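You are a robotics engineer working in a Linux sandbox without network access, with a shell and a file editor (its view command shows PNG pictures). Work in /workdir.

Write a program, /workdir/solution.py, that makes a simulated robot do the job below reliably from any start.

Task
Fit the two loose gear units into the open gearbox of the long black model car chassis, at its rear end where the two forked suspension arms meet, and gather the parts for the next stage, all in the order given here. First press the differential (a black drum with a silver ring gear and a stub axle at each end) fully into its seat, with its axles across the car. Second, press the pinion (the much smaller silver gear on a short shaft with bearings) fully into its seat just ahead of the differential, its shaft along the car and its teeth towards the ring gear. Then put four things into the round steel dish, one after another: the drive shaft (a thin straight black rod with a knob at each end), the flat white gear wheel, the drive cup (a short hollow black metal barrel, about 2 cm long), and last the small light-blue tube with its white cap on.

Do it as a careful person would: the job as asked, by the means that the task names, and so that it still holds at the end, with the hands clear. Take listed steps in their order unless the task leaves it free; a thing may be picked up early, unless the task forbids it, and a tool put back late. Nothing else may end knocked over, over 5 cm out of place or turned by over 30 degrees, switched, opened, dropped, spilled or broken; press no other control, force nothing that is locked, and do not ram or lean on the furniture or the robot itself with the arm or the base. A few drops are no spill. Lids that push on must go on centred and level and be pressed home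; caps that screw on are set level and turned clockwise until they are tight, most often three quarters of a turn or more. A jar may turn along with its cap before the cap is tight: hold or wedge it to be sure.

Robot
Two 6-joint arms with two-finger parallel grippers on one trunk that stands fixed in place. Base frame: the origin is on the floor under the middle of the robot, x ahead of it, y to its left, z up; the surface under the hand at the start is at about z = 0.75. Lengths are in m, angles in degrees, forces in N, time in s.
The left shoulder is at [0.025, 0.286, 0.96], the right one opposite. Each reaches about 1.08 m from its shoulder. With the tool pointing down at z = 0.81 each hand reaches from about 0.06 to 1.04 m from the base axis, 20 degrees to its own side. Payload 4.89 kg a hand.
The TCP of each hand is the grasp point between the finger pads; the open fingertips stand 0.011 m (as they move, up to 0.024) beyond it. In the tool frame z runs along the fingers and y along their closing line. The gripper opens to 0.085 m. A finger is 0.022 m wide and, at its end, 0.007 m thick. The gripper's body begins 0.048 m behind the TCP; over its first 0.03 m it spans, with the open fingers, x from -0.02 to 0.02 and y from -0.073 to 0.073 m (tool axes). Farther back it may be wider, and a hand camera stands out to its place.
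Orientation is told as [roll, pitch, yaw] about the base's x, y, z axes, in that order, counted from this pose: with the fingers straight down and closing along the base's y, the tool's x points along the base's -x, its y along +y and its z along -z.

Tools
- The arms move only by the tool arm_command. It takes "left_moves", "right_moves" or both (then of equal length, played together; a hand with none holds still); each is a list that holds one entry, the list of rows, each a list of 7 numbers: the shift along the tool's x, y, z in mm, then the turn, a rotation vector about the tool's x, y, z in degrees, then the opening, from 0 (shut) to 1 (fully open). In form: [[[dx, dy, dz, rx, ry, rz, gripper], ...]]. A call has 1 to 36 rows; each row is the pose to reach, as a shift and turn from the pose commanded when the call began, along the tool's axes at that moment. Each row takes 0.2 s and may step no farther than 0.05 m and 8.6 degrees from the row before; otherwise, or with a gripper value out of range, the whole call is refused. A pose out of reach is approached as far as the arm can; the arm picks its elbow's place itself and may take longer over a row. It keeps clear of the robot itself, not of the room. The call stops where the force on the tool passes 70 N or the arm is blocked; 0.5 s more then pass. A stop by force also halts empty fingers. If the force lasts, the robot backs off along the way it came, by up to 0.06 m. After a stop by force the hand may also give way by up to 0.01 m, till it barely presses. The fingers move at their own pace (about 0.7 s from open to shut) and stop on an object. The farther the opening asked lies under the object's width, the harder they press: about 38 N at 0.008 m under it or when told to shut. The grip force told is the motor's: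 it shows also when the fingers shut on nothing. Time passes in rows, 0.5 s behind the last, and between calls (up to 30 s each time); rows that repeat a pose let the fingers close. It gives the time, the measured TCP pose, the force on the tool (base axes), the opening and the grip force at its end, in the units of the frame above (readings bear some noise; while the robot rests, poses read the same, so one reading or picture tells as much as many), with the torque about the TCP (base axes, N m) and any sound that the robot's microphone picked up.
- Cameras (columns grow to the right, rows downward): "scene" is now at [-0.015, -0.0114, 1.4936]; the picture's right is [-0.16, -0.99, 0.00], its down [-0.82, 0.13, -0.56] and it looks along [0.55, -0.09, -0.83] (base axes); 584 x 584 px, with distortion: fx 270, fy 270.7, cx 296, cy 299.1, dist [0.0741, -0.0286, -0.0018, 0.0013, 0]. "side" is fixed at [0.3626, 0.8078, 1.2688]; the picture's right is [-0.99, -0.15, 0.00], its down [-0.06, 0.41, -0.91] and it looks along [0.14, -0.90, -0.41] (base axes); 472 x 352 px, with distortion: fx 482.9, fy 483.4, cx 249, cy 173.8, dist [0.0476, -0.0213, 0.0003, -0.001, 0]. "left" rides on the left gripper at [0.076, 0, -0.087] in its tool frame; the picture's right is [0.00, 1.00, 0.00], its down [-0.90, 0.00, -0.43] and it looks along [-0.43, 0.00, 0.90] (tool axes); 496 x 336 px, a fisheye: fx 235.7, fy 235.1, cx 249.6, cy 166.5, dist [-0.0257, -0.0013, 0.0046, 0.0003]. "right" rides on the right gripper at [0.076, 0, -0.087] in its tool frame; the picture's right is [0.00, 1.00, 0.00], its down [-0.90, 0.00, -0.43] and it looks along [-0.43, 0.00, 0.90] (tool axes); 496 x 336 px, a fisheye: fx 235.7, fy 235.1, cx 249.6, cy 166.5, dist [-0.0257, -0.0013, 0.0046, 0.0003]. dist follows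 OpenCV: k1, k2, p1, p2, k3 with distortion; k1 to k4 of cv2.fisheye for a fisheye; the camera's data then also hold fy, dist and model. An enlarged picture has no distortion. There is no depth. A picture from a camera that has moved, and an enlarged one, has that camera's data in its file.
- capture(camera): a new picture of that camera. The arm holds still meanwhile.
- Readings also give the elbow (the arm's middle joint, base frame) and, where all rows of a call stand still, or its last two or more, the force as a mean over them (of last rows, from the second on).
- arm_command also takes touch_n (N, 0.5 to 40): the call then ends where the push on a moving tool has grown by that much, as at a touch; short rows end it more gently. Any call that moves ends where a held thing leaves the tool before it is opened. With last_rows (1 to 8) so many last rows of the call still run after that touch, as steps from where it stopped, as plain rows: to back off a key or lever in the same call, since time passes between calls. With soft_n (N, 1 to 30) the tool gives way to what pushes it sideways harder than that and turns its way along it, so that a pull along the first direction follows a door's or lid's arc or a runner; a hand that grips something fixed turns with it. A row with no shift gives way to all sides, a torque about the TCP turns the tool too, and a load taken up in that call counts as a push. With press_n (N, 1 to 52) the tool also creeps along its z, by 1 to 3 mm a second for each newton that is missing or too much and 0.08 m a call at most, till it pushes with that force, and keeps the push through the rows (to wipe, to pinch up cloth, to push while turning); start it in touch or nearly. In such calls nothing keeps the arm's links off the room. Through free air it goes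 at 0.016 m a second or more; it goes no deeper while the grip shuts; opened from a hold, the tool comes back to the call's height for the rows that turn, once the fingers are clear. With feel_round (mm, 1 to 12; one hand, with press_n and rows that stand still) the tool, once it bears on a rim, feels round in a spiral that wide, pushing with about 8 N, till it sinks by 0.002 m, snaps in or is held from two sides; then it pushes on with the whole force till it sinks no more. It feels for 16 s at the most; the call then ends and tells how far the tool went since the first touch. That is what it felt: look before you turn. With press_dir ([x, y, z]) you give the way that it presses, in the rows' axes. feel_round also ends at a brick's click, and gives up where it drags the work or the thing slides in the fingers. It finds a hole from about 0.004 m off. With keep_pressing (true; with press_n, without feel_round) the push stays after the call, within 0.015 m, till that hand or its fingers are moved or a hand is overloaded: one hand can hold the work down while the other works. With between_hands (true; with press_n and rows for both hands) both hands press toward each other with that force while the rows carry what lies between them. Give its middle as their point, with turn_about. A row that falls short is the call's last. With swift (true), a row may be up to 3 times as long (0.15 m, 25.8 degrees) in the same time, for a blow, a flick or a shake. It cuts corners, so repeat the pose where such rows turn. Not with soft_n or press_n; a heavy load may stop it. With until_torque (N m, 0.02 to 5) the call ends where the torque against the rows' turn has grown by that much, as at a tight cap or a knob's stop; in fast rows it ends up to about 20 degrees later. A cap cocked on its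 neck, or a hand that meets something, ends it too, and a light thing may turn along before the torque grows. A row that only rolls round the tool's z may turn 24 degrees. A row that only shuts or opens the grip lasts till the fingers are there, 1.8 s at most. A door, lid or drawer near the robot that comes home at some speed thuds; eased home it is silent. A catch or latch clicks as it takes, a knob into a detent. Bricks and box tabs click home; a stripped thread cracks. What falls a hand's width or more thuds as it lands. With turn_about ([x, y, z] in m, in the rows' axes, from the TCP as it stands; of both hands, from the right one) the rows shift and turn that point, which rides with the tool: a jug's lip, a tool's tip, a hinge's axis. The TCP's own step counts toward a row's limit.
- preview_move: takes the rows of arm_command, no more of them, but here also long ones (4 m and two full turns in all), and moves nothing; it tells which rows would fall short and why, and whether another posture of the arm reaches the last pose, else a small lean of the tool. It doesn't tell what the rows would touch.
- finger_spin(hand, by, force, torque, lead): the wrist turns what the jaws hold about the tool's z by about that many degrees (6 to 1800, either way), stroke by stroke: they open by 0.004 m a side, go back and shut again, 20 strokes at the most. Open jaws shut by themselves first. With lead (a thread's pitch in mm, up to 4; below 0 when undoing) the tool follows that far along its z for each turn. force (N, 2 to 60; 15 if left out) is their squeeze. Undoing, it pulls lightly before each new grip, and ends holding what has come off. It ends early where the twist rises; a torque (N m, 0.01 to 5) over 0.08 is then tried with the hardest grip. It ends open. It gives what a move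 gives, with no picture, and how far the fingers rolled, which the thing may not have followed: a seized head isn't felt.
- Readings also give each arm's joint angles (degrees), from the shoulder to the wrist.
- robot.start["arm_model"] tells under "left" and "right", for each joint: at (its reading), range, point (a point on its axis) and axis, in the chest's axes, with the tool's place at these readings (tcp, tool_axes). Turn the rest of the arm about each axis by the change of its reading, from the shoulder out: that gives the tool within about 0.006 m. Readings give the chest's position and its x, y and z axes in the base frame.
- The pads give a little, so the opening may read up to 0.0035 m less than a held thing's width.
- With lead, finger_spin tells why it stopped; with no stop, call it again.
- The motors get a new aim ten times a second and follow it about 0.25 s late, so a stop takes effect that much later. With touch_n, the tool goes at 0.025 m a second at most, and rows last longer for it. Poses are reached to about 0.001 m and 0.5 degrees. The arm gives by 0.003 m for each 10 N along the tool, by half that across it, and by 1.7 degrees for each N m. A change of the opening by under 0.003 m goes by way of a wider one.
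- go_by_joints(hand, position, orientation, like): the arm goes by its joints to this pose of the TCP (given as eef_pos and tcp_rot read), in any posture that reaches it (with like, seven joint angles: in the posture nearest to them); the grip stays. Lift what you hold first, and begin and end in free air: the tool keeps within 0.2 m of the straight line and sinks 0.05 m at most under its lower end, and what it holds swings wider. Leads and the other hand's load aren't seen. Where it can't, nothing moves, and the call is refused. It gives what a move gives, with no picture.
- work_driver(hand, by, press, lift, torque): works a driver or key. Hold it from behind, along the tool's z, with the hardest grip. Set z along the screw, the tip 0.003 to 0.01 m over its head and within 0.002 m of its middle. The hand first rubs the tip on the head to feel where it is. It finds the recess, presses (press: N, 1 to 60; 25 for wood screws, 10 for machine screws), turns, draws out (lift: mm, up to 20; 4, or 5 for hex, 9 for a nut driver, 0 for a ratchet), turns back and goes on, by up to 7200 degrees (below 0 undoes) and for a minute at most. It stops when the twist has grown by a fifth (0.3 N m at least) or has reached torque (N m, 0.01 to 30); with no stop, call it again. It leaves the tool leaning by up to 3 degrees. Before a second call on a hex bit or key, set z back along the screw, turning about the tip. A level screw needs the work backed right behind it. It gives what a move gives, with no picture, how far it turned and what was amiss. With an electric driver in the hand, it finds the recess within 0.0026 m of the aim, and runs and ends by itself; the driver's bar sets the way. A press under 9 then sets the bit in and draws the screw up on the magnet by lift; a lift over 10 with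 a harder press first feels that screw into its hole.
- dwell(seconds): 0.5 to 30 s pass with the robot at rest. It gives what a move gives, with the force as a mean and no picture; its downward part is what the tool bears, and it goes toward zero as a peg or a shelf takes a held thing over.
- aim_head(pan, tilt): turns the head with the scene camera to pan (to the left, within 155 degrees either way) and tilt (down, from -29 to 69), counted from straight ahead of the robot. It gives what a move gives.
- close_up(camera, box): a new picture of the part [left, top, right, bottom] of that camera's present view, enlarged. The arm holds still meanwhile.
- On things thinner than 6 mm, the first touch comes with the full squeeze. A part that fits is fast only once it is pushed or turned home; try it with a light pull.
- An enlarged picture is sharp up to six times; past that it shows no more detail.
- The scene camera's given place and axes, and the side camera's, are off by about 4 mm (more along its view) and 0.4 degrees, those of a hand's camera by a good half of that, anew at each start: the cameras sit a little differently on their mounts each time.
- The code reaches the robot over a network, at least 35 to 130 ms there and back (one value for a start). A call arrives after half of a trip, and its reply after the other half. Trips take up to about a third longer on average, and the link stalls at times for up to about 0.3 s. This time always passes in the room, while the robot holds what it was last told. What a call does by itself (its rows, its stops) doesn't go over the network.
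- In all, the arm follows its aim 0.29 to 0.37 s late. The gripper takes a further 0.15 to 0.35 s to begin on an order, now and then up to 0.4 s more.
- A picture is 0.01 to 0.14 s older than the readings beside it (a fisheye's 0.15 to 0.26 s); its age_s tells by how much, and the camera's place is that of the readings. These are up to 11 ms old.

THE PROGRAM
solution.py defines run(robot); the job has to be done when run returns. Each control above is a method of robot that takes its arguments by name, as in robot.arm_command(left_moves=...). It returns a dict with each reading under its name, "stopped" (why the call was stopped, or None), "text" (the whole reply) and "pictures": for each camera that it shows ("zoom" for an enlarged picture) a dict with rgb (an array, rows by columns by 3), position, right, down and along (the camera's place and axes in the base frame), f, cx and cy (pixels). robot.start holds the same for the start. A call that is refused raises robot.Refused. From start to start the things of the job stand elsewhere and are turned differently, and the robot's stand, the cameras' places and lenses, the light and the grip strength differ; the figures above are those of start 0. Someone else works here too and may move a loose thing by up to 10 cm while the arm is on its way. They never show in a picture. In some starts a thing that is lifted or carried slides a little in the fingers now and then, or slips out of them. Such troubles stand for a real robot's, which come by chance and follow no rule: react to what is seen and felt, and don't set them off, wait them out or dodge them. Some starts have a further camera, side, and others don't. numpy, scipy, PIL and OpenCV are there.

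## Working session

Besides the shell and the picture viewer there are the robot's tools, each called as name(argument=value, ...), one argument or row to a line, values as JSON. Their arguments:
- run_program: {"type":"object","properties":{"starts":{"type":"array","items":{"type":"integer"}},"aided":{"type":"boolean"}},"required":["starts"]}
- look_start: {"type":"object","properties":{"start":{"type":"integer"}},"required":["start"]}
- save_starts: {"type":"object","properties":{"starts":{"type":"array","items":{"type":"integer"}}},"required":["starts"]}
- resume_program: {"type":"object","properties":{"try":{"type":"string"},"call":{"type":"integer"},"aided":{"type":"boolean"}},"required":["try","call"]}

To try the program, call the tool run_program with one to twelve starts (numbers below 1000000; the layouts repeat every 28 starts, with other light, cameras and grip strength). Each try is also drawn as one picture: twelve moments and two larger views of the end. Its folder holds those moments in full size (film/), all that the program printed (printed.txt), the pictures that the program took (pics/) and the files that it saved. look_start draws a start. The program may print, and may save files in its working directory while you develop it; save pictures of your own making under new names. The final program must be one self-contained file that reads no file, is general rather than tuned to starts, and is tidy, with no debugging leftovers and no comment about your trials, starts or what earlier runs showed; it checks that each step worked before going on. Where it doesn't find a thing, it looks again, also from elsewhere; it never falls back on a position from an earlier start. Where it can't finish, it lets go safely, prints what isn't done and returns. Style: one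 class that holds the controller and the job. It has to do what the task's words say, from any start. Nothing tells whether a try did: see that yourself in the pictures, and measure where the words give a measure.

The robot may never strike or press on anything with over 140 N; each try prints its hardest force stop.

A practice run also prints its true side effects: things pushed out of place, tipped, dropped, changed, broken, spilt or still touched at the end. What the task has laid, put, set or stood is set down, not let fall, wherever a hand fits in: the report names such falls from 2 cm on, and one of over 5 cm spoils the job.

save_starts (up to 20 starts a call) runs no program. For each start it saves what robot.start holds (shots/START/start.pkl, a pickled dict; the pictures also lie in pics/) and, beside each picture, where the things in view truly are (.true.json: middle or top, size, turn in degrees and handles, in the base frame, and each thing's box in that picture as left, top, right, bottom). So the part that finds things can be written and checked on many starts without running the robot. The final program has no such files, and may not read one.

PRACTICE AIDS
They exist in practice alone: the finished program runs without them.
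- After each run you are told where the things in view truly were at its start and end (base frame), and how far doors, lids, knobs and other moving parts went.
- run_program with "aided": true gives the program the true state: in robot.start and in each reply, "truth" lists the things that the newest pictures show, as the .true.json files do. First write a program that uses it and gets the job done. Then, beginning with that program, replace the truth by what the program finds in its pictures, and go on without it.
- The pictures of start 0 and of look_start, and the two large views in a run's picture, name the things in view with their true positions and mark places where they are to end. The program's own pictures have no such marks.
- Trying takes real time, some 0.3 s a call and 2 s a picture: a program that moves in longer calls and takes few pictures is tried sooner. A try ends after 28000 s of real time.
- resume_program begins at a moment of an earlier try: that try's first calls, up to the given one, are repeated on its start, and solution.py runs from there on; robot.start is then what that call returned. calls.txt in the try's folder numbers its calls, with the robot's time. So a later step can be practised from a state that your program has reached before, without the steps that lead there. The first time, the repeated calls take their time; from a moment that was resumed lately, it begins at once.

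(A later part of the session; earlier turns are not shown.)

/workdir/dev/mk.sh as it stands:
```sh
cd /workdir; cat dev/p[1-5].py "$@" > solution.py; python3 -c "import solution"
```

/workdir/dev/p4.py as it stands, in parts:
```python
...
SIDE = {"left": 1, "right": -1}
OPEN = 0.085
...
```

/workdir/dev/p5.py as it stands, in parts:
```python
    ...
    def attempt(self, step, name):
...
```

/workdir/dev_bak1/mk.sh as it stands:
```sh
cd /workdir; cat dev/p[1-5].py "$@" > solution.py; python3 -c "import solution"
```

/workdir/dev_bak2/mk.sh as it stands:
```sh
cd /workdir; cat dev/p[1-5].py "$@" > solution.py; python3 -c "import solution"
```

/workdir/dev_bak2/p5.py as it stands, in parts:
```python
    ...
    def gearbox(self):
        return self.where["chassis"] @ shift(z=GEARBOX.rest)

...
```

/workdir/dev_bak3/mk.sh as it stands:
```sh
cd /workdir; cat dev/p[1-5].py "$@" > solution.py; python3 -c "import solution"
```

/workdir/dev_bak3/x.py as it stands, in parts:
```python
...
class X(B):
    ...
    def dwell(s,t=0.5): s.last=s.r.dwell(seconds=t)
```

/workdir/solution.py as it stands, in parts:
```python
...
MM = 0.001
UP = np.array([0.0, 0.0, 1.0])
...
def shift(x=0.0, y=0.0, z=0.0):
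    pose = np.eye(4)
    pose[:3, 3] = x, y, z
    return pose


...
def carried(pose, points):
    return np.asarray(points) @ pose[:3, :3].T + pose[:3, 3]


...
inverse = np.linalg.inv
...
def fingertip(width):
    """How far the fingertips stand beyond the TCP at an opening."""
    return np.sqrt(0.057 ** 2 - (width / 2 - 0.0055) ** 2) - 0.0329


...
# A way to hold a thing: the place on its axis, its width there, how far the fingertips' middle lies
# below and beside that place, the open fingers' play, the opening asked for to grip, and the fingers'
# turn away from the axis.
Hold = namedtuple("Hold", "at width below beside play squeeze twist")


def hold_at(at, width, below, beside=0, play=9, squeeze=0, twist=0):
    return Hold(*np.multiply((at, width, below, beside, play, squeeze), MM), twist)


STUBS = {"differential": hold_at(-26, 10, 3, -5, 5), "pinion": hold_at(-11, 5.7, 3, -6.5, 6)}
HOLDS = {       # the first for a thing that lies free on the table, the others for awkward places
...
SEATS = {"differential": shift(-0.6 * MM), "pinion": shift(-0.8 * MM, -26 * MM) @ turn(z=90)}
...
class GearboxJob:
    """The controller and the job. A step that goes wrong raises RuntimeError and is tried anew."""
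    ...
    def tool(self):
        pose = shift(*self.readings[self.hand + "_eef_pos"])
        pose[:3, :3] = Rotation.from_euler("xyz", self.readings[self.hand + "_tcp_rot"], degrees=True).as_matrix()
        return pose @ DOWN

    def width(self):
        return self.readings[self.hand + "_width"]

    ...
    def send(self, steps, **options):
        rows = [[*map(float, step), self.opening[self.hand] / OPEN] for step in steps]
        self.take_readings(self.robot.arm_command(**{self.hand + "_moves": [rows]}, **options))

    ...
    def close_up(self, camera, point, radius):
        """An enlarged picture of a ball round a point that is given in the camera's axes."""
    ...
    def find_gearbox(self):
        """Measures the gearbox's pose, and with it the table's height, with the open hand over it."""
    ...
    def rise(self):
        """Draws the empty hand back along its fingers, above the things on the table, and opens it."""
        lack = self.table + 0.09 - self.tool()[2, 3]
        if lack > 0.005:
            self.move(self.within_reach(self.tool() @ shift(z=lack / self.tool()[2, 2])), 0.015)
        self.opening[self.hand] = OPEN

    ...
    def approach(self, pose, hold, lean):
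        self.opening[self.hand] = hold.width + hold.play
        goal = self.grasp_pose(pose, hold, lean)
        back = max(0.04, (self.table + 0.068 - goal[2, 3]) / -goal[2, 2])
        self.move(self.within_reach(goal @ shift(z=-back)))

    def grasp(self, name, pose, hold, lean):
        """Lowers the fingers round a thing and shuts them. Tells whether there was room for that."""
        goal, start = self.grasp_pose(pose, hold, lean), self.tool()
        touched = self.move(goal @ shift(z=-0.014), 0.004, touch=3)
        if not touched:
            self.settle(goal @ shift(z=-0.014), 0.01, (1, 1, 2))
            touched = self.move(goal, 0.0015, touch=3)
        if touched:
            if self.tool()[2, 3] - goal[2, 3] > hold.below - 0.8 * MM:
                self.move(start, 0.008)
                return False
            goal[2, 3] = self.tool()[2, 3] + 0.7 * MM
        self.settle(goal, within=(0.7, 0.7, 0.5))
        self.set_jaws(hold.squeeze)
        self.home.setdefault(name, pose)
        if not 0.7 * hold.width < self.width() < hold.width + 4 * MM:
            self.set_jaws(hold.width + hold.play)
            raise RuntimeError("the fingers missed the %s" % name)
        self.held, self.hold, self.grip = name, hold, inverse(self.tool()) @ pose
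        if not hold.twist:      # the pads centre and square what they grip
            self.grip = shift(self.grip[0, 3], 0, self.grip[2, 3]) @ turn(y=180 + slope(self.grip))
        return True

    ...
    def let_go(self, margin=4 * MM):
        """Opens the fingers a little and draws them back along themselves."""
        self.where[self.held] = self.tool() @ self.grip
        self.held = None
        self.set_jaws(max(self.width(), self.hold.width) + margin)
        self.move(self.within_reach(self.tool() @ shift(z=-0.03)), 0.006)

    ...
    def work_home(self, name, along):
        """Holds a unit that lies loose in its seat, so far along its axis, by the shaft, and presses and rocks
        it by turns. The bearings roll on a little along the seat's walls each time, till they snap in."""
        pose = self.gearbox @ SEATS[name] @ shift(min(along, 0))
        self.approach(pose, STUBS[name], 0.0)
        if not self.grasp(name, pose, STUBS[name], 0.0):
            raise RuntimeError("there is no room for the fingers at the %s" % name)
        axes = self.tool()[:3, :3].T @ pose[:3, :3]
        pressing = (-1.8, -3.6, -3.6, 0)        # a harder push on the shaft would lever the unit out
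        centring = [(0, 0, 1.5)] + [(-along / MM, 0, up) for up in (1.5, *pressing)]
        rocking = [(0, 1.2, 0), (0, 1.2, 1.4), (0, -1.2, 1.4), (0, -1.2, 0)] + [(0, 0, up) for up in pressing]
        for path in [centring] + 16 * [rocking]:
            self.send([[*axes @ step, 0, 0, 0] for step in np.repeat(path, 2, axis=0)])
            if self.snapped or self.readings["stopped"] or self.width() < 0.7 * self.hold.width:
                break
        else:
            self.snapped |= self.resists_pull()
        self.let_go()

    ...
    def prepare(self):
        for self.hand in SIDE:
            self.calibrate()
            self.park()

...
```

View /workdir/v_probe.png

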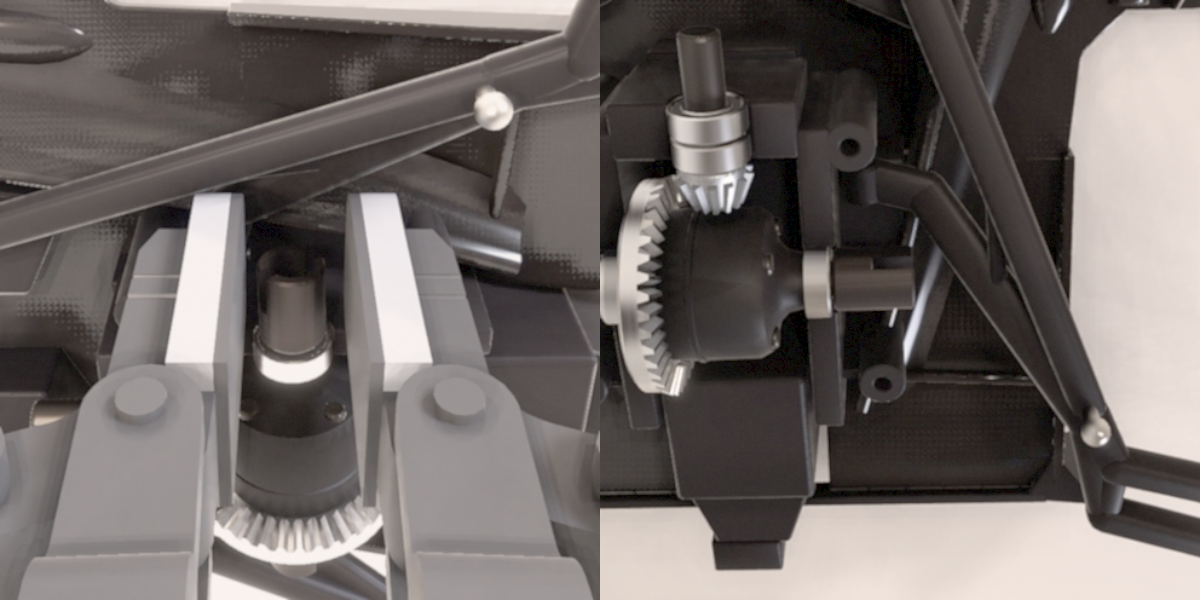

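```bash
cd /workdir && mkdir -p dev_bak6 && cp dev/p[1-5].py dev_bak6/ && python3 - <<'EOF'
import glob
def rep(old,new):
    hits=[f for f in sorted(glob.glob('dev/p[1-5].py')) if old in open(f).read()]
    assert len(hits)==1 and open(hits[0]).read().count(old)==1,(old,hits)
    s=open(hits[0]).read().replace(old,new); open(hits[0],'w').write(s)
rep('''# below and beside that place, the open fingers' play, the opening asked for to grip, and the fingers'
# turn away from the axis.
Hold = namedtuple("Hold", "at width below beside play squeeze twist")


def hold_at(at, width, below, beside=0, play=9, squeeze=0, twist=0):
    return Hold(*np.multiply((at, width, below, beside, play, squeeze), MM), twist)
''','''# below and beside that place, the open fingers' play, the opening asked for to grip, the least depth
# that will do where the fingers touch something, and the fingers' turn away from the axis.
Hold = namedtuple("Hold", "at width below beside play squeeze least twist")


def hold_at(at, width, below, beside=0, play=9, squeeze=0, least=0.8, twist=0):
    return Hold(*np.multiply((at, width, below, beside, play, squeeze, least), MM), twist)
''')
rep('hold_at(-26, 10, 3, -5, 5)','hold_at(-26, 10, 3, -4.4, 5, least=2.2)')
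rep('hold.below - 0.8 * MM:','hold.below - hold.least:')
rep('''        pose = self.gearbox @ SEATS[name] @ shift(min(along, 0))
        self.approach(pose, STUBS[name], 0.0)
        if not self.grasp(name, pose, STUBS[name], 0.0):
            raise RuntimeError''','''        for inward in (0, 1, 2):        # a suspension link passes close by the fingers' outer edge
            pose = self.gearbox @ SEATS[name] @ shift(min(along, 0) + inward * MM)
            self.approach(pose, STUBS[name], 0.0)
            if self.grasp(name, pose, STUBS[name], 0.0):
                break
        else:
            raise RuntimeError''')
EOF
sh dev/mk.sh && diff final_067.py solution.py
cat > dev/e_pull5.py <<'EOF'


def run(robot):
    for c in ('scene','left','right'): robot.start.setdefault('pictures',{})[c]=robot.capture(camera=c)['pictures'][c]
    J=GearboxJob(robot); J.prepare(); J.find_gearbox(); name='differential'
    hold=STUBS[name]._replace(squeeze=7*MM)
    for along in (0,-1.5,-2.5):
        for inward in (0,1,2):
            pose=J.gearbox@SEATS[name]@shift((along+inward)*MM)
            J.approach(pose,hold,0.0)
            if J.grasp(name,pose,hold,0.0): break
        else:
            print(along,'no room'); continue
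        s=J.tool(); up=s[:3,:3].T@UP; loads=[]
        tips=np.round(carried(inverse(J.gearbox)@s,fingertip(J.width())*UP)*1e3,1)
        for h in range(4):
            J.send([[*up*0.5,0,0,0],[*up*1.0,0,0,0],[*up*1.0,0,0,0]])
            loads.append(round(float(-np.mean([robot.dwell(seconds=2)[J.hand+'_wrist_force'][2] for _ in range(3)])),1))
        c={t['name']:t for t in robot.close_up(camera=J.hand,box=[150,120,350,320]).get('truth') or []}.get('model car chassis',{})
        print(J.hand,'along',along,'inward',inward,'tips',tips,'width',J.width(),'pull',loads,'chassis',c.get('centre'),c.get('tilt'),'SNAP'*J.snapped)
        J.send([[*up*-k,0,0,0] for k in (1,2,3,4,4)]); J.let_go(); J.rise(); J.find_gearbox()
EOF
sh dev/mk.sh dev/e_pull5.py && echo built
```

```text
374,376c374,376
< # below and beside that place, the open fingers' play, the opening asked for to grip, and the fingers'
< # turn away from the axis.
< Hold = namedtuple("Hold", "at width below beside play squeeze twist")
---
> # below and beside that place, the open fingers' play, the opening asked for to grip, the least depth
> # that will do where the fingers touch something, and the fingers' turn away from the axis.
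> Hold = namedtuple("Hold", "at width below beside play squeeze least twist")
379,380c379,380
< def hold_at(at, width, below, beside=0, play=9, squeeze=0, twist=0):
<     return Hold(*np.multiply((at, width, below, beside, play, squeeze), MM), twist)
---
> def hold_at(at, width, below, beside=0, play=9, squeeze=0, least=0.8, twist=0):
>     return Hold(*np.multiply((at, width, below, beside, play, squeeze, least), MM), twist)
383c383
< STUBS = {"differential": hold_at(-26, 10, 3, -5, 5), "pinion": hold_at(-11, 5.7, 3, -6.5, 6)}
---
> STUBS = {"differential": hold_at(-26, 10, 3, -4.4, 5, least=2.2), "pinion": hold_at(-11, 5.7, 3, -6.5, 6)}
713c713
<             if self.tool()[2, 3] - goal[2, 3] > hold.below - 0.8 * MM:
---
>             if self.tool()[2, 3] - goal[2, 3] > hold.below - hold.least:
876,878c876,881
<         pose = self.gearbox @ SEATS[name] @ shift(min(along, 0))
<         self.approach(pose, STUBS[name], 0.0)
<         if not self.grasp(name, pose, STUBS[name], 0.0):
---
>         for inward in (0, 1, 2):        # a suspension link passes close by the fingers' outer edge
>             pose = self.gearbox @ SEATS[name] @ shift(min(along, 0) + inward * MM)
>             self.approach(pose, STUBS[name], 0.0)
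>             if self.grasp(name, pose, STUBS[name], 0.0):
>                 break
>         else:
built
```

resume_program(
  try="085_start710",
  call=208,
  aided=true,
)

```text
start 710: the program ran to its end; ended at 677 s after 133 calls; force stops 0; side effects: none; picture: runs/102_start710/film.png
truly, at the start (base frame, m): model car chassis middle [0.843, -0.171, 0.766], turned -179.0 degrees; drive shaft middle [0.433, -0.164, 0.753], turned -172.0 degrees; steel parts dish middle [0.444, 0.025, 0.76], turned 40.0 degrees; spur gear middle [0.403, -0.237, 0.752], turned -141.0 degrees; drive cup middle [0.754, 0.132, 0.756], turned 47.0 degrees; thread lock tube middle [0.679, 0.238, 0.756], turned 39.0 degrees; white cap middle [0.66, 0.261, 0.758], turned 39.0 degrees; cocktail stick middle [0.723, 0.242, 0.751], turned -18.0 degrees; model rear wing middle [0.69, -0.4, 0.781], turned -6.0 degrees; small screwdriver middle [0.585, 0.314, 0.758], turned 7.0 degrees; cocktail stick middle [0.785, 0.275, 0.751], turned -59.0 degrees; cocktail stick middle [0.8, 0.28, 0.751], turned -50.0 degrees; 2 mm black hex key middle [0.65, 0.075, 0.751], turned -102.0 degrees; 3 mm silver hex key middle [0.562, 0.359, 0.751], turned -10.0 degrees; gearbox cover middle [0.688, -0.182, 0.761], turned 176.0 degrees; art brush middle [0.615, 0.43, 0.755], turned 2.0 degrees
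truly, at the end (base frame, m): model car chassis middle [0.84, -0.169, 0.766], turned -179.0 degrees; drive shaft middle [0.444, 0.015, 0.757], turned -180.0 degrees; steel parts dish middle [0.444, 0.025, 0.76], turned 40.0 degrees; spur gear middle [0.443, 0.049, 0.756], turned -56.0 degrees; drive cup middle [0.443, 0.001, 0.76], turned 0.0 degrees; thread lock tube middle [0.443, 0.028, 0.76], turned -94.0 degrees; differential middle [0.838, 0.017, 0.782], turned -178.0 degrees; crown gear middle [0.841, 0.017, 0.782], turned to 9.5 degrees (shut 0.0, open 360.0); pinion shaft middle [0.837, -0.008, 0.782], turned to 37.5 degrees (shut 0.0, open 360.0); pinion in its bearings middle [0.837, -0.009, 0.782], turned -179.0 degrees; left suspension arm middle [0.883, 0.022, 0.777], turned to -0.0 degrees (shut 0.0, open 22.0); right suspension arm middle [0.787, 0.021, 0.779], turned to -0.0 degrees (shut 0.0, open 22.0); 2 mm black hex key middle [0.65, 0.075, 0.751], turned -102.0 degrees; gearbox cover middle [0.688, -0.182, 0.761], turned 176.0 degrees; model shock absorber middle [0.516, -0.565, 0.757], turned -90.0 degrees; model shock absorber middle [0.516, -0.6, 0.757], turned -90.0 degrees
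truly, parts that move: parts scale tare button slides from 0 (shut) to 2 (open) mm: -0 at the start, -0 to -0 on the way, -0 at the end; shock absorber rod slides from 0 (shut) to 11 (open) mm: -0 at the start, -0 to -0 on the way, -0 at the end; tester knob turns from 0 (shut) to 135 (open) degrees: 45 at the start, 45 to 45 on the way, 45 at the end; tester switch slides from 0 (shut) to 10 (open) mm: 0 at the start, 0 to 0 on the way, 0 at the end; crown gear turns from 0 (shut) to 360 (open) degrees: -3 at the start, -3 to 9.5 on the way, 9.5 at the end; pinion shaft turns from 0 (shut) to 360 (open) degrees: -0 at the start, -0 to 37.5 on the way, 37.5 at the end; left suspension arm turns from 0 (shut) to 22 (open) degrees: -0 at the start, -0 to -0 on the way, -0 at the end; right suspension arm turns from 0 (shut) to 22 (open) degrees: -0 at the start, -0 to -0 on the way, -0 at the end
left along 0 inward 0 tips [-31.   -0.6  -3.4] width 0.0101 pull [0.2, 2.4, 2.4, 2.2] chassis [0.842, -0.17, 0.768] 3 
left along -1.5 inward 1 tips [-31.3   0.6  -3. ] width 0.0101 pull [0.2, 2.2, 2.7, 2.8] chassis [0.841, -0.169, 0.768] 3 
left along -2.5 inward 2 tips [-31.6   0.   -2.6] width 0.0099 pull [0.2, 2.1, 2.6, 2.5] chassis [0.841, -0.168, 0.768] 2
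```

```bash
cd /workdir && sh dev/mk.sh && cp solution.py final_103.py && md5sum solution.py && tail -5 solution.py
```

```text
47f2194d695d4c0ed59fde22f87d7277  solution.py
            print("The %s hand isn't parked (%s)" % (self.hand, trouble))


def run(robot):
    GearboxJob(robot).run()
```

run_program(
  starts=[705,709,721],
)

```text
start 705: the program ran to its end; ended at 490 s after 250 calls; force stops 0; side effects: none; picture: runs/103_start705/film.png
truly, at the start (base frame, m): model car chassis middle [0.893, -0.221, 0.766], turned -179.0 degrees; drive shaft middle [0.519, -0.268, 0.753], turned -166.0 degrees; steel parts dish middle [0.437, 0.041, 0.76], turned 57.0 degrees; spur gear middle [0.341, -0.242, 0.752], turned 33.0 degrees; drive cup middle [0.804, 0.082, 0.756], turned 47.0 degrees; thread lock tube middle [0.729, 0.188, 0.756], turned 39.0 degrees; white cap middle [0.71, 0.211, 0.758], turned 39.0 degrees; small screwdriver middle [0.635, 0.264, 0.758], turned 7.0 degrees; cocktail stick middle [0.773, 0.192, 0.751], turned -18.0 degrees; 3 mm silver hex key middle [0.612, 0.309, 0.751], turned -10.0 degrees; art brush middle [0.665, 0.38, 0.755], turned 2.0 degrees; gearbox cover middle [0.738, -0.232, 0.761], turned 176.0 degrees; model rear wing middle [0.74, -0.45, 0.781], turned -6.0 degrees; art brush middle [0.65, 0.408, 0.755], turned -1.0 degrees; grease pot lid middle [0.8, 0.42, 0.779], turned -80.0 degrees; crown gear middle [0.617, -0.1, 0.765], turned to -0.0 degrees (shut 0.0, open 360.0)
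truly, at the end (base frame, m): model car chassis middle [0.893, -0.221, 0.766], turned -179.0 degrees; drive shaft middle [0.438, 0.032, 0.757], turned 180.0 degrees; steel parts dish middle [0.437, 0.041, 0.76], turned 57.0 degrees; spur gear middle [0.436, 0.061, 0.756], turned 114.0 degrees; drive cup middle [0.436, 0.013, 0.76], turned 0.0 degrees; thread lock tube middle [0.437, 0.042, 0.762], turned -94.0 degrees; instruction sheet middle [0.385, 0.65, 0.75], its own corners [[0.273, 0.713, 0.75], [0.288, 0.565, 0.75], [0.497, 0.587, 0.75], [0.482, 0.734, 0.75]], 100% lying open; hub carrier middle [0.567, -0.562, 0.766], turned -120.0 degrees; parts scale tare button middle [0.579, 0.495, 0.769], slid to -0.0 (shut 0.0, open 0.002); hub carrier middle [0.568, -0.514, 0.766], turned -70.0 degrees; model shock absorber middle [0.566, -0.615, 0.757], turned -90.0 degrees; model shock absorber middle [0.566, -0.65, 0.757], turned -90.0 degrees; shock absorber rod middle [0.592, -0.615, 0.757], slid to -0.0 (shut 0.0, open 0.011); shock absorber rod middle [0.592, -0.65, 0.757], slid to -0.0 (shut 0.0, open 0.011); tester switch middle [0.64, -0.59, 0.78], slid to 0.0 (shut 0.0, open 0.01); tester knob middle [0.67, -0.595, 0.782], turned to 45.0 degrees (shut 0.0, open 135.0)
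truly, parts that move: crown gear turns from 0 (shut) to 360 (open) degrees: -0 at the start, -0 to 0.8 on the way, 0.8 at the end; parts scale tare button slides from 0 (shut) to 2 (open) mm: -0 at the start, -0 to -0 on the way, -0 at the end; shock absorber rod slides from 0 (shut) to 11 (open) mm: -0 at the start, -0 to -0 on the way, -0 at the end; tester switch slides from 0 (shut) to 10 (open) mm: 0 at the start, 0 to 0 on the way, 0 at the end; tester knob turns from 0 (shut) to 135 (open) degrees: 45 at the start, 45 to 45 on the way, 45 at the end; right suspension arm turns from 0 (shut) to 22 (open) degrees: -0 at the start, -0 to -0 on the way, -0 at the end; left suspension arm turns from 0 (shut) to 22 (open) degrees: -0 at the start, -0 to -0 on the way, -0 at the end; pinion shaft turns from 0 (shut) to 360 (open) degrees: -0 at the start, -0.1 to -0 on the way, -0 at the end
Trying again: stopped in row 7 (right hand): the held thing left the tool; the commanded pose is now the measured one

start 709: the program ran to its end; ended at 423 s after 220 calls; force stops 0; side effects: none; picture: runs/103_start709/film.png
truly, at the start (base frame, m): model car chassis middle [0.893, -0.271, 0.766], turned -179.0 degrees; drive shaft middle [0.494, -0.22, 0.753], turned -174.0 degrees; steel parts dish middle [0.499, -0.025, 0.76], turned -102.0 degrees; spur gear middle [0.42, -0.237, 0.752], turned -84.0 degrees; drive cup middle [0.804, 0.032, 0.756], turned 47.0 degrees; thread lock tube middle [0.729, 0.138, 0.756], turned 39.0 degrees; white cap middle [0.71, 0.161, 0.758], turned 39.0 degrees; small screwdriver middle [0.635, 0.214, 0.758], turned 7.0 degrees; 3 mm silver hex key middle [0.612, 0.259, 0.751], turned -10.0 degrees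; cocktail stick middle [0.773, 0.142, 0.751], turned -18.0 degrees; gearbox cover middle [0.738, -0.282, 0.761], turned 176.0 degrees; model rear wing middle [0.74, -0.5, 0.781], turned -6.0 degrees; art brush middle [0.665, 0.33, 0.755], turned 2.0 degrees; art brush middle [0.65, 0.358, 0.755], turned -1.0 degrees; cocktail stick middle [0.835, 0.175, 0.751], turned -59.0 degrees; crown gear middle [0.617, -0.15, 0.765], turned to -0.0 degrees (shut 0.0, open 360.0)
truly, at the end (base frame, m): model car chassis middle [0.893, -0.271, 0.766], turned -180.0 degrees; drive shaft middle [0.498, -0.036, 0.757], turned 180.0 degrees; steel parts dish middle [0.499, -0.025, 0.76], turned -102.0 degrees; spur gear middle [0.5, -0.001, 0.758], turned -2.0 degrees; drive cup middle [0.499, -0.049, 0.76], turned 0.0 degrees; thread lock tube middle [0.498, -0.023, 0.76], turned -94.0 degrees; instruction sheet middle [0.385, 0.6, 0.75], its own corners [[0.273, 0.663, 0.75], [0.288, 0.515, 0.75], [0.497, 0.537, 0.75], [0.482, 0.684, 0.75]], 100% lying open; hub carrier middle [0.568, -0.564, 0.766], turned -70.0 degrees; hub carrier middle [0.567, -0.612, 0.766], turned -120.0 degrees; parts scale tare button middle [0.579, 0.445, 0.769], slid to -0.0 (shut 0.0, open 0.002); model shock absorber middle [0.566, -0.665, 0.757], turned -90.0 degrees; model shock absorber middle [0.566, -0.7, 0.757], turned -90.0 degrees; shock absorber rod middle [0.592, -0.7, 0.757], slid to -0.0 (shut 0.0, open 0.011); tester knob middle [0.67, -0.645, 0.782], turned to 45.0 degrees (shut 0.0, open 135.0); parts scale middle [0.665, 0.5, 0.759], turned -90.0 degrees; servo tester middle [0.681, -0.645, 0.763], turned -90.0 degrees
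truly, parts that move: crown gear turns from 0 (shut) to 360 (open) degrees: -0 at the start, -0.4 to 0.6 on the way, 0.4 at the end; parts scale tare button slides from 0 (shut) to 2 (open) mm: -0 at the start, -0 to -0 on the way, -0 at the end; tester switch slides from 0 (shut) to 10 (open) mm: 0 at the start, 0 to 0 on the way, 0 at the end; shock absorber rod slides from 0 (shut) to 11 (open) mm: -0 at the start, -0 to -0 on the way, -0 at the end; tester knob turns from 0 (shut) to 135 (open) degrees: 45 at the start, 45 to 45 on the way, 45 at the end; left suspension arm turns from 0 (shut) to 22 (open) degrees: -0 at the start, -0 to -0 on the way, -0 at the end; right suspension arm turns from 0 (shut) to 22 (open) degrees: -0 at the start, -0 to -0 on the way, -0 at the end; pinion shaft turns from 0 (shut) to 360 (open) degrees: -0 at the start, -0 to -0 on the way, -0 at the end

start 721: the program ran to its end; ended at 418 s after 215 calls; force stops 0; side effects: none; picture: runs/103_start721/film.png
truly, at the start (base frame, m): model car chassis middle [0.893, -0.221, 0.766], turned -179.0 degrees; drive shaft middle [0.494, -0.151, 0.753], turned -4.0 degrees; steel parts dish middle [0.49, -0.038, 0.76], turned -106.0 degrees; spur gear middle [0.398, -0.238, 0.752], turned 108.0 degrees; drive cup middle [0.804, 0.082, 0.756], turned 47.0 degrees; thread lock tube middle [0.729, 0.188, 0.756], turned 39.0 degrees; small screwdriver middle [0.635, 0.264, 0.758], turned 7.0 degrees; model rear wing middle [0.74, -0.45, 0.781], turned -6.0 degrees; 3 mm silver hex key middle [0.612, 0.309, 0.751], turned -10.0 degrees; gearbox cover middle [0.738, -0.232, 0.761], turned 176.0 degrees; hub carrier middle [0.568, -0.514, 0.766], turned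 -70.0 degrees; crown gear middle [0.617, -0.1, 0.765], turned to -0.0 degrees (shut 0.0, open 360.0); white cap middle [0.71, 0.211, 0.758], turned 39.0 degrees; pinion shaft middle [0.6, 0.001, 0.756], turned to -0.0 degrees (shut 0.0, open 360.0); steel washer middle [0.494, -0.012, 0.755], turned -66.0 degrees; hub carrier middle [0.567, -0.562, 0.766], turned -120.0 degrees
truly, at the end (base frame, m): model car chassis middle [0.893, -0.221, 0.766], turned -179.0 degrees; drive shaft middle [0.49, -0.047, 0.757], turned 0.0 degrees; steel parts dish middle [0.49, -0.038, 0.76], turned -106.0 degrees; spur gear middle [0.489, -0.014, 0.758], turned -171.0 degrees; drive cup middle [0.489, -0.065, 0.76], turned 0.0 degrees; thread lock tube middle [0.489, -0.035, 0.76], turned -93.0 degrees; instruction sheet middle [0.385, 0.65, 0.75], its own corners [[0.273, 0.713, 0.75], [0.288, 0.565, 0.75], [0.497, 0.587, 0.75], [0.482, 0.734, 0.75]], 100% lying open; hub carrier middle [0.567, -0.562, 0.766], turned -120.0 degrees; parts scale tare button middle [0.579, 0.495, 0.769], slid to -0.0 (shut 0.0, open 0.002); hub carrier middle [0.568, -0.514, 0.766], turned -70.0 degrees; model shock absorber middle [0.566, -0.615, 0.757], turned -90.0 degrees; model shock absorber middle [0.566, -0.65, 0.757], turned -90.0 degrees; shock absorber rod middle [0.592, -0.615, 0.757], slid to -0.0 (shut 0.0, open 0.011); shock absorber rod middle [0.592, -0.65, 0.757], slid to -0.0 (shut 0.0, open 0.011); tester switch middle [0.64, -0.59, 0.78], slid to 0.0 (shut 0.0, open 0.01); tester knob middle [0.67, -0.595, 0.782], turned to 45.0 degrees (shut 0.0, open 135.0)
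truly, parts that move: crown gear turns from 0 (shut) to 360 (open) degrees: -0 at the start, -0.2 to 2.4 on the way, 2.4 at the end; pinion shaft turns from 0 (shut) to 360 (open) degrees: -0 at the start, -0 to -0 on the way, 0 at the end; parts scale tare button slides from 0 (shut) to 2 (open) mm: -0 at the start, -0 to -0 on the way, -0 at the end; shock absorber rod slides from 0 (shut) to 11 (open) mm: -0 at the start, -0 to -0 on the way, -0 at the end; tester switch slides from 0 (shut) to 10 (open) mm: 0 at the start, 0 to 0 on the way, 0 at the end; tester knob turns from 0 (shut) to 135 (open) degrees: 45 at the start, 45 to 45 on the way, 45 at the end; right suspension arm turns from 0 (shut) to 22 (open) degrees: -0 at the start, -0 to -0 on the way, -0 at the end; left suspension arm turns from 0 (shut) to 22 (open) degrees: -0 at the start, -0 to -0 on the way, -0 at the end
```

```bash
cd /workdir && python3 - <<'EOF'
for s in (705,709,721):
    L=[l.split() for l in open(f'runs/085_start{s}/calls.txt')]
    out=[]
    for i in range(8,len(L)):
        d=float(L[i][1])-float(L[i-1][1])
        if d>4.8 and all(x[3]=='arm_command' for x in L[i-6:i+1]) : out.append((L[i][0],L[i][1],round(d,1)))
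    print(s,out[:10])
EOF
cat > dev/e_wh2.py <<'EOF'


def run(robot):
    for c in ('scene','left','right'): robot.start.setdefault('pictures',{})[c]=robot.capture(camera=c)['pictures'][c]
    J=GearboxJob(robot); name='differential'
    for J.hand in SIDE:
        J.opening[J.hand]=min(max(J.width(),0),OPEN); J.rise()
    J.prepare(); J.find_gearbox()
    J.where[name]=J.gearbox@SEATS[name]; J.home[name]=shift(-0.28,-0.065)@J.where[name]
    g=J.grasp
    def grasp(n,pose,hold,lean):
        ok=g(n,pose,hold,lean); print(n,'grasp',ok,'tips',np.round(carried(inverse(J.gearbox)@J.tool(),fingertip(J.width())*UP)*1e3,1),J.width(),J.readings['time']); return ok
    J.grasp=grasp
    rp=J.resists_pull
    def resists():
        r=rp(); print('no snap; pull',r); return r
    J.resists_pull=resists
    J.attempt(J.seat,name); print('differential snapped',J.snapped,J.readings['time'])
    J.attempt(J.seat,'pinion'); print('pinion snapped',J.snapped,J.readings['time'])
EOF
sh dev/mk.sh dev/e_wh2.py && echo built
```

```text
705 [('139', '260.5', 6.5), ('168', '324.0', 6.2), ('221', '418.9', 7.0), ('295', '573.4', 5.0), ('321', '635.1', 6.0)]
709 [('63', '109.7', 7.1), ('97', '172.5', 6.8), ('153', '264.6', 7.3), ('240', '434.8', 4.9), ('260', '483.8', 5.8), ('269', '504.1', 4.8)]
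721 [('80', '149.1', 6.5), ('104', '188.9', 6.9), ('134', '253.4', 6.4), ('180', '333.7', 6.5), ('182', '340.5', 4.9), ('256', '480.2', 4.9), ('265', '502.1', 4.9), ('284', '550.2', 5.9), ('293', '571.1', 4.9)]
built
```

resume_program(
  try="085_start709",
  call=64,
)

```text
start 709: the program ran to its end; ended at 286 s after 107 calls; force stops 0; side effects: none; picture: runs/104_start709/film.png
truly, at the start (base frame, m): model car chassis middle [0.893, -0.271, 0.766], turned -179.0 degrees; drive shaft middle [0.494, -0.22, 0.753], turned -174.0 degrees; steel parts dish middle [0.499, -0.025, 0.76], turned -102.0 degrees; spur gear middle [0.42, -0.237, 0.752], turned -84.0 degrees; drive cup middle [0.804, 0.032, 0.756], turned 47.0 degrees; thread lock tube middle [0.729, 0.138, 0.756], turned 39.0 degrees; white cap middle [0.71, 0.161, 0.758], turned 39.0 degrees; small screwdriver middle [0.635, 0.214, 0.758], turned 7.0 degrees; 3 mm silver hex key middle [0.612, 0.259, 0.751], turned -10.0 degrees; cocktail stick middle [0.773, 0.142, 0.751], turned -18.0 degrees; gearbox cover middle [0.738, -0.282, 0.761], turned 176.0 degrees; model rear wing middle [0.74, -0.5, 0.781], turned -6.0 degrees; art brush middle [0.665, 0.33, 0.755], turned 2.0 degrees; art brush middle [0.65, 0.358, 0.755], turned -1.0 degrees; cocktail stick middle [0.835, 0.175, 0.751], turned -59.0 degrees; crown gear middle [0.617, -0.15, 0.765], turned to -0.0 degrees (shut 0.0, open 360.0)
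truly, at the end (base frame, m): model car chassis middle [0.893, -0.272, 0.766], turned -179.0 degrees; drive shaft middle [0.494, -0.22, 0.753], turned -174.0 degrees; steel parts dish middle [0.499, -0.025, 0.76], turned -102.0 degrees; spur gear middle [0.42, -0.237, 0.752], turned -84.0 degrees; drive cup middle [0.804, 0.032, 0.756], turned 47.0 degrees; thread lock tube middle [0.729, 0.138, 0.756], turned 39.0 degrees; pinion in its bearings middle [0.892, -0.112, 0.782], turned -180.0 degrees; pinion shaft middle [0.892, -0.111, 0.782], turned to -0.0 degrees (shut 0.0, open 360.0); differential middle [0.893, -0.086, 0.782], turned -180.0 degrees; crown gear middle [0.896, -0.086, 0.782], turned to 3.1 degrees (shut 0.0, open 360.0); left suspension arm middle [0.938, -0.082, 0.777], turned to -0.0 degrees (shut 0.0, open 22.0); right suspension arm middle [0.843, -0.082, 0.779], turned to -0.0 degrees (shut 0.0, open 22.0); black screw middle [0.753, -0.103, 0.752], turned 130.0 degrees; black screw middle [0.75, -0.117, 0.752], turned 176.0 degrees; black screw middle [0.75, -0.14, 0.752], turned 176.0 degrees; black screw middle [0.75, -0.165, 0.752], turned 176.0 degrees
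truly, parts that move: crown gear turns from 0 (shut) to 360 (open) degrees: -0 at the start, -0.5 to 3.1 on the way, 3.1 at the end; parts scale tare button slides from 0 (shut) to 2 (open) mm: -0 at the start, -0 to -0 on the way, -0 at the end; tester switch slides from 0 (shut) to 10 (open) mm: 0 at the start, 0 to 0 on the way, 0 at the end; shock absorber rod slides from 0 (shut) to 11 (open) mm: -0 at the start, -0 to -0 on the way, -0 at the end; tester knob turns from 0 (shut) to 135 (open) degrees: 45 at the start, 45 to 45 on the way, 45 at the end; left suspension arm turns from 0 (shut) to 22 (open) degrees: -0 at the start, -0 to -0 on the way, -0 at the end; right suspension arm turns from 0 (shut) to 22 (open) degrees: -0 at the start, -0 to -0 on the way, -0 at the end; pinion shaft turns from 0 (shut) to 360 (open) degrees: -0 at the start, -0 to -0 on the way, -0 at the end
differential grasp False tips [-32.8   0.3  36.1] 0.0155 167.4
differential grasp True tips [-32.1  -0.5  -2.9] 0.0115 178.2
differential snapped True 198.1
pinion grasp True tips [-292.6   32.   -29.2] 0.0112 240.3
pinion snapped True 286.4
```

resume_program(
  try="085_start721",
  call=105,
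)

```text
start 721: the program ran to its end; ended at 366 s after 102 calls; force stops 0; side effects: none; picture: runs/105_start721/film.png
truly, at the start (base frame, m): model car chassis middle [0.893, -0.221, 0.766], turned -179.0 degrees; drive shaft middle [0.494, -0.151, 0.753], turned -4.0 degrees; steel parts dish middle [0.49, -0.038, 0.76], turned -106.0 degrees; spur gear middle [0.398, -0.238, 0.752], turned 108.0 degrees; drive cup middle [0.804, 0.082, 0.756], turned 47.0 degrees; thread lock tube middle [0.729, 0.188, 0.756], turned 39.0 degrees; small screwdriver middle [0.635, 0.264, 0.758], turned 7.0 degrees; model rear wing middle [0.74, -0.45, 0.781], turned -6.0 degrees; 3 mm silver hex key middle [0.612, 0.309, 0.751], turned -10.0 degrees; gearbox cover middle [0.738, -0.232, 0.761], turned 176.0 degrees; hub carrier middle [0.568, -0.514, 0.766], turned -70.0 degrees; crown gear middle [0.617, -0.1, 0.765], turned to -0.0 degrees (shut 0.0, open 360.0); white cap middle [0.71, 0.211, 0.758], turned 39.0 degrees; pinion shaft middle [0.6, 0.001, 0.756], turned to -0.0 degrees (shut 0.0, open 360.0); steel washer middle [0.494, -0.012, 0.755], turned -66.0 degrees; hub carrier middle [0.567, -0.562, 0.766], turned -120.0 degrees
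truly, at the end (base frame, m): model car chassis middle [0.892, -0.221, 0.766], turned -180.0 degrees; drive shaft middle [0.494, -0.151, 0.753], turned -4.0 degrees; steel parts dish middle [0.49, -0.038, 0.76], turned -106.0 degrees; spur gear middle [0.398, -0.238, 0.752], turned 108.0 degrees; drive cup middle [0.804, 0.082, 0.756], turned 47.0 degrees; thread lock tube middle [0.729, 0.188, 0.756], turned 39.0 degrees; pinion in its bearings middle [0.891, -0.061, 0.782], turned 180.0 degrees; pinion shaft middle [0.891, -0.06, 0.782], turned to 0.0 degrees (shut 0.0, open 360.0); crown gear middle [0.895, -0.035, 0.782], turned to -57.3 degrees (shut 0.0, open 360.0); left suspension arm middle [0.937, -0.031, 0.777], turned to -0.0 degrees (shut 0.0, open 22.0); right suspension arm middle [0.842, -0.031, 0.779], turned to -0.0 degrees (shut 0.0, open 22.0); black screw middle [0.753, -0.053, 0.752], turned 130.0 degrees; black screw middle [0.75, -0.067, 0.752], turned 176.0 degrees; black screw middle [0.75, -0.09, 0.752], turned 176.0 degrees; black screw middle [0.75, -0.115, 0.752], turned 176.0 degrees; gearbox cover middle [0.738, -0.232, 0.761], turned 176.0 degrees
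truly, parts that move: crown gear turns from 0 (shut) to 360 (open) degrees: -0 at the start, -60.5 to 0.2 on the way, -57.3 at the end; pinion shaft turns from 0 (shut) to 360 (open) degrees: -0 at the start, -0 to -0 on the way, 0 at the end; parts scale tare button slides from 0 (shut) to 2 (open) mm: -0 at the start, -0 to -0 on the way, -0 at the end; shock absorber rod slides from 0 (shut) to 11 (open) mm: -0 at the start, -0 to -0 on the way, -0 at the end; tester switch slides from 0 (shut) to 10 (open) mm: 0 at the start, 0 to 0 on the way, 0 at the end; tester knob turns from 0 (shut) to 135 (open) degrees: 45 at the start, 45 to 45 on the way, 45 at the end; right suspension arm turns from 0 (shut) to 22 (open) degrees: -0 at the start, -0 to -0 on the way, -0 at the end; left suspension arm turns from 0 (shut) to 22 (open) degrees: -0 at the start, -0 to -0 on the way, -0 at the end
differential grasp True tips [-31.9   0.2  -3.3] 0.0099 249.7
differential snapped True 277.2
pinion grasp True tips [-292.4   31.4  -29.3] 0.0112 318.9
pinion snapped True 366.5
```

resume_program(
  try="085_start705",
  call=140,
)

```text
start 705: the program ran to its end; ended at 450 s after 103 calls; force stops 0; side effects: none; picture: runs/106_start705/film.png
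truly, at the start (base frame, m): model car chassis middle [0.893, -0.221, 0.766], turned -179.0 degrees; drive shaft middle [0.519, -0.268, 0.753], turned -166.0 degrees; steel parts dish middle [0.437, 0.041, 0.76], turned 57.0 degrees; spur gear middle [0.341, -0.242, 0.752], turned 33.0 degrees; drive cup middle [0.804, 0.082, 0.756], turned 47.0 degrees; thread lock tube middle [0.729, 0.188, 0.756], turned 39.0 degrees; white cap middle [0.71, 0.211, 0.758], turned 39.0 degrees; small screwdriver middle [0.635, 0.264, 0.758], turned 7.0 degrees; cocktail stick middle [0.773, 0.192, 0.751], turned -18.0 degrees; 3 mm silver hex key middle [0.612, 0.309, 0.751], turned -10.0 degrees; art brush middle [0.665, 0.38, 0.755], turned 2.0 degrees; gearbox cover middle [0.738, -0.232, 0.761], turned 176.0 degrees; model rear wing middle [0.74, -0.45, 0.781], turned -6.0 degrees; art brush middle [0.65, 0.408, 0.755], turned -1.0 degrees; grease pot lid middle [0.8, 0.42, 0.779], turned -80.0 degrees; crown gear middle [0.617, -0.1, 0.765], turned to -0.0 degrees (shut 0.0, open 360.0)
truly, at the end (base frame, m): model car chassis middle [0.891, -0.221, 0.766], turned -179.0 degrees; drive shaft middle [0.519, -0.268, 0.753], turned -166.0 degrees; steel parts dish middle [0.437, 0.041, 0.76], turned 57.0 degrees; spur gear middle [0.341, -0.242, 0.752], turned 33.0 degrees; drive cup middle [0.804, 0.082, 0.756], turned 47.0 degrees; thread lock tube middle [0.729, 0.188, 0.756], turned 39.0 degrees; pinion in its bearings middle [0.89, -0.061, 0.782], turned -179.0 degrees; pinion shaft middle [0.89, -0.06, 0.782], turned to -0.0 degrees (shut 0.0, open 360.0); crown gear middle [0.893, -0.035, 0.782], turned to -78.7 degrees (shut 0.0, open 360.0); left suspension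 arm middle [0.936, -0.031, 0.777], turned to -0.0 degrees (shut 0.0, open 22.0); right suspension arm middle [0.84, -0.032, 0.779], turned to -0.0 degrees (shut 0.0, open 22.0); black screw middle [0.753, -0.053, 0.752], turned 130.0 degrees; black screw middle [0.75, -0.067, 0.752], turned 176.0 degrees; black screw middle [0.75, -0.09, 0.752], turned 176.0 degrees; black screw middle [0.75, -0.115, 0.752], turned 176.0 degrees; gearbox cover middle [0.738, -0.232, 0.761], turned 176.0 degrees
truly, parts that move: crown gear turns from 0 (shut) to 360 (open) degrees: -0 at the start, -78.7 to -0 on the way, -78.7 at the end; parts scale tare button slides from 0 (shut) to 2 (open) mm: -0 at the start, -0 to -0 on the way, -0 at the end; shock absorber rod slides from 0 (shut) to 11 (open) mm: -0 at the start, -0 to -0 on the way, -0 at the end; tester switch slides from 0 (shut) to 10 (open) mm: 0 at the start, 0 to 0 on the way, 0 at the end; tester knob turns from 0 (shut) to 135 (open) degrees: 45 at the start, 45 to 45 on the way, 45 at the end; right suspension arm turns from 0 (shut) to 22 (open) degrees: -0 at the start, -0 to -0 on the way, -0 at the end; left suspension arm turns from 0 (shut) to 22 (open) degrees: -0 at the start, -0 to -0 on the way, -0 at the end; pinion shaft turns from 0 (shut) to 360 (open) degrees: -0 at the start, -0 to -0 on the way, -0 at the end
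differential grasp True tips [-31.5   0.3  -3.7] 0.0099 325.5
differential snapped True 354.4
pinion grasp True tips [-288.8   32.6  -29.2] 0.011 399.1
pinion snapped True 449.4
```

```bash
cd /workdir && cp final_103.py solution.py && md5sum solution.py
```

```text
47f2194d695d4c0ed59fde22f87d7277  solution.py
```

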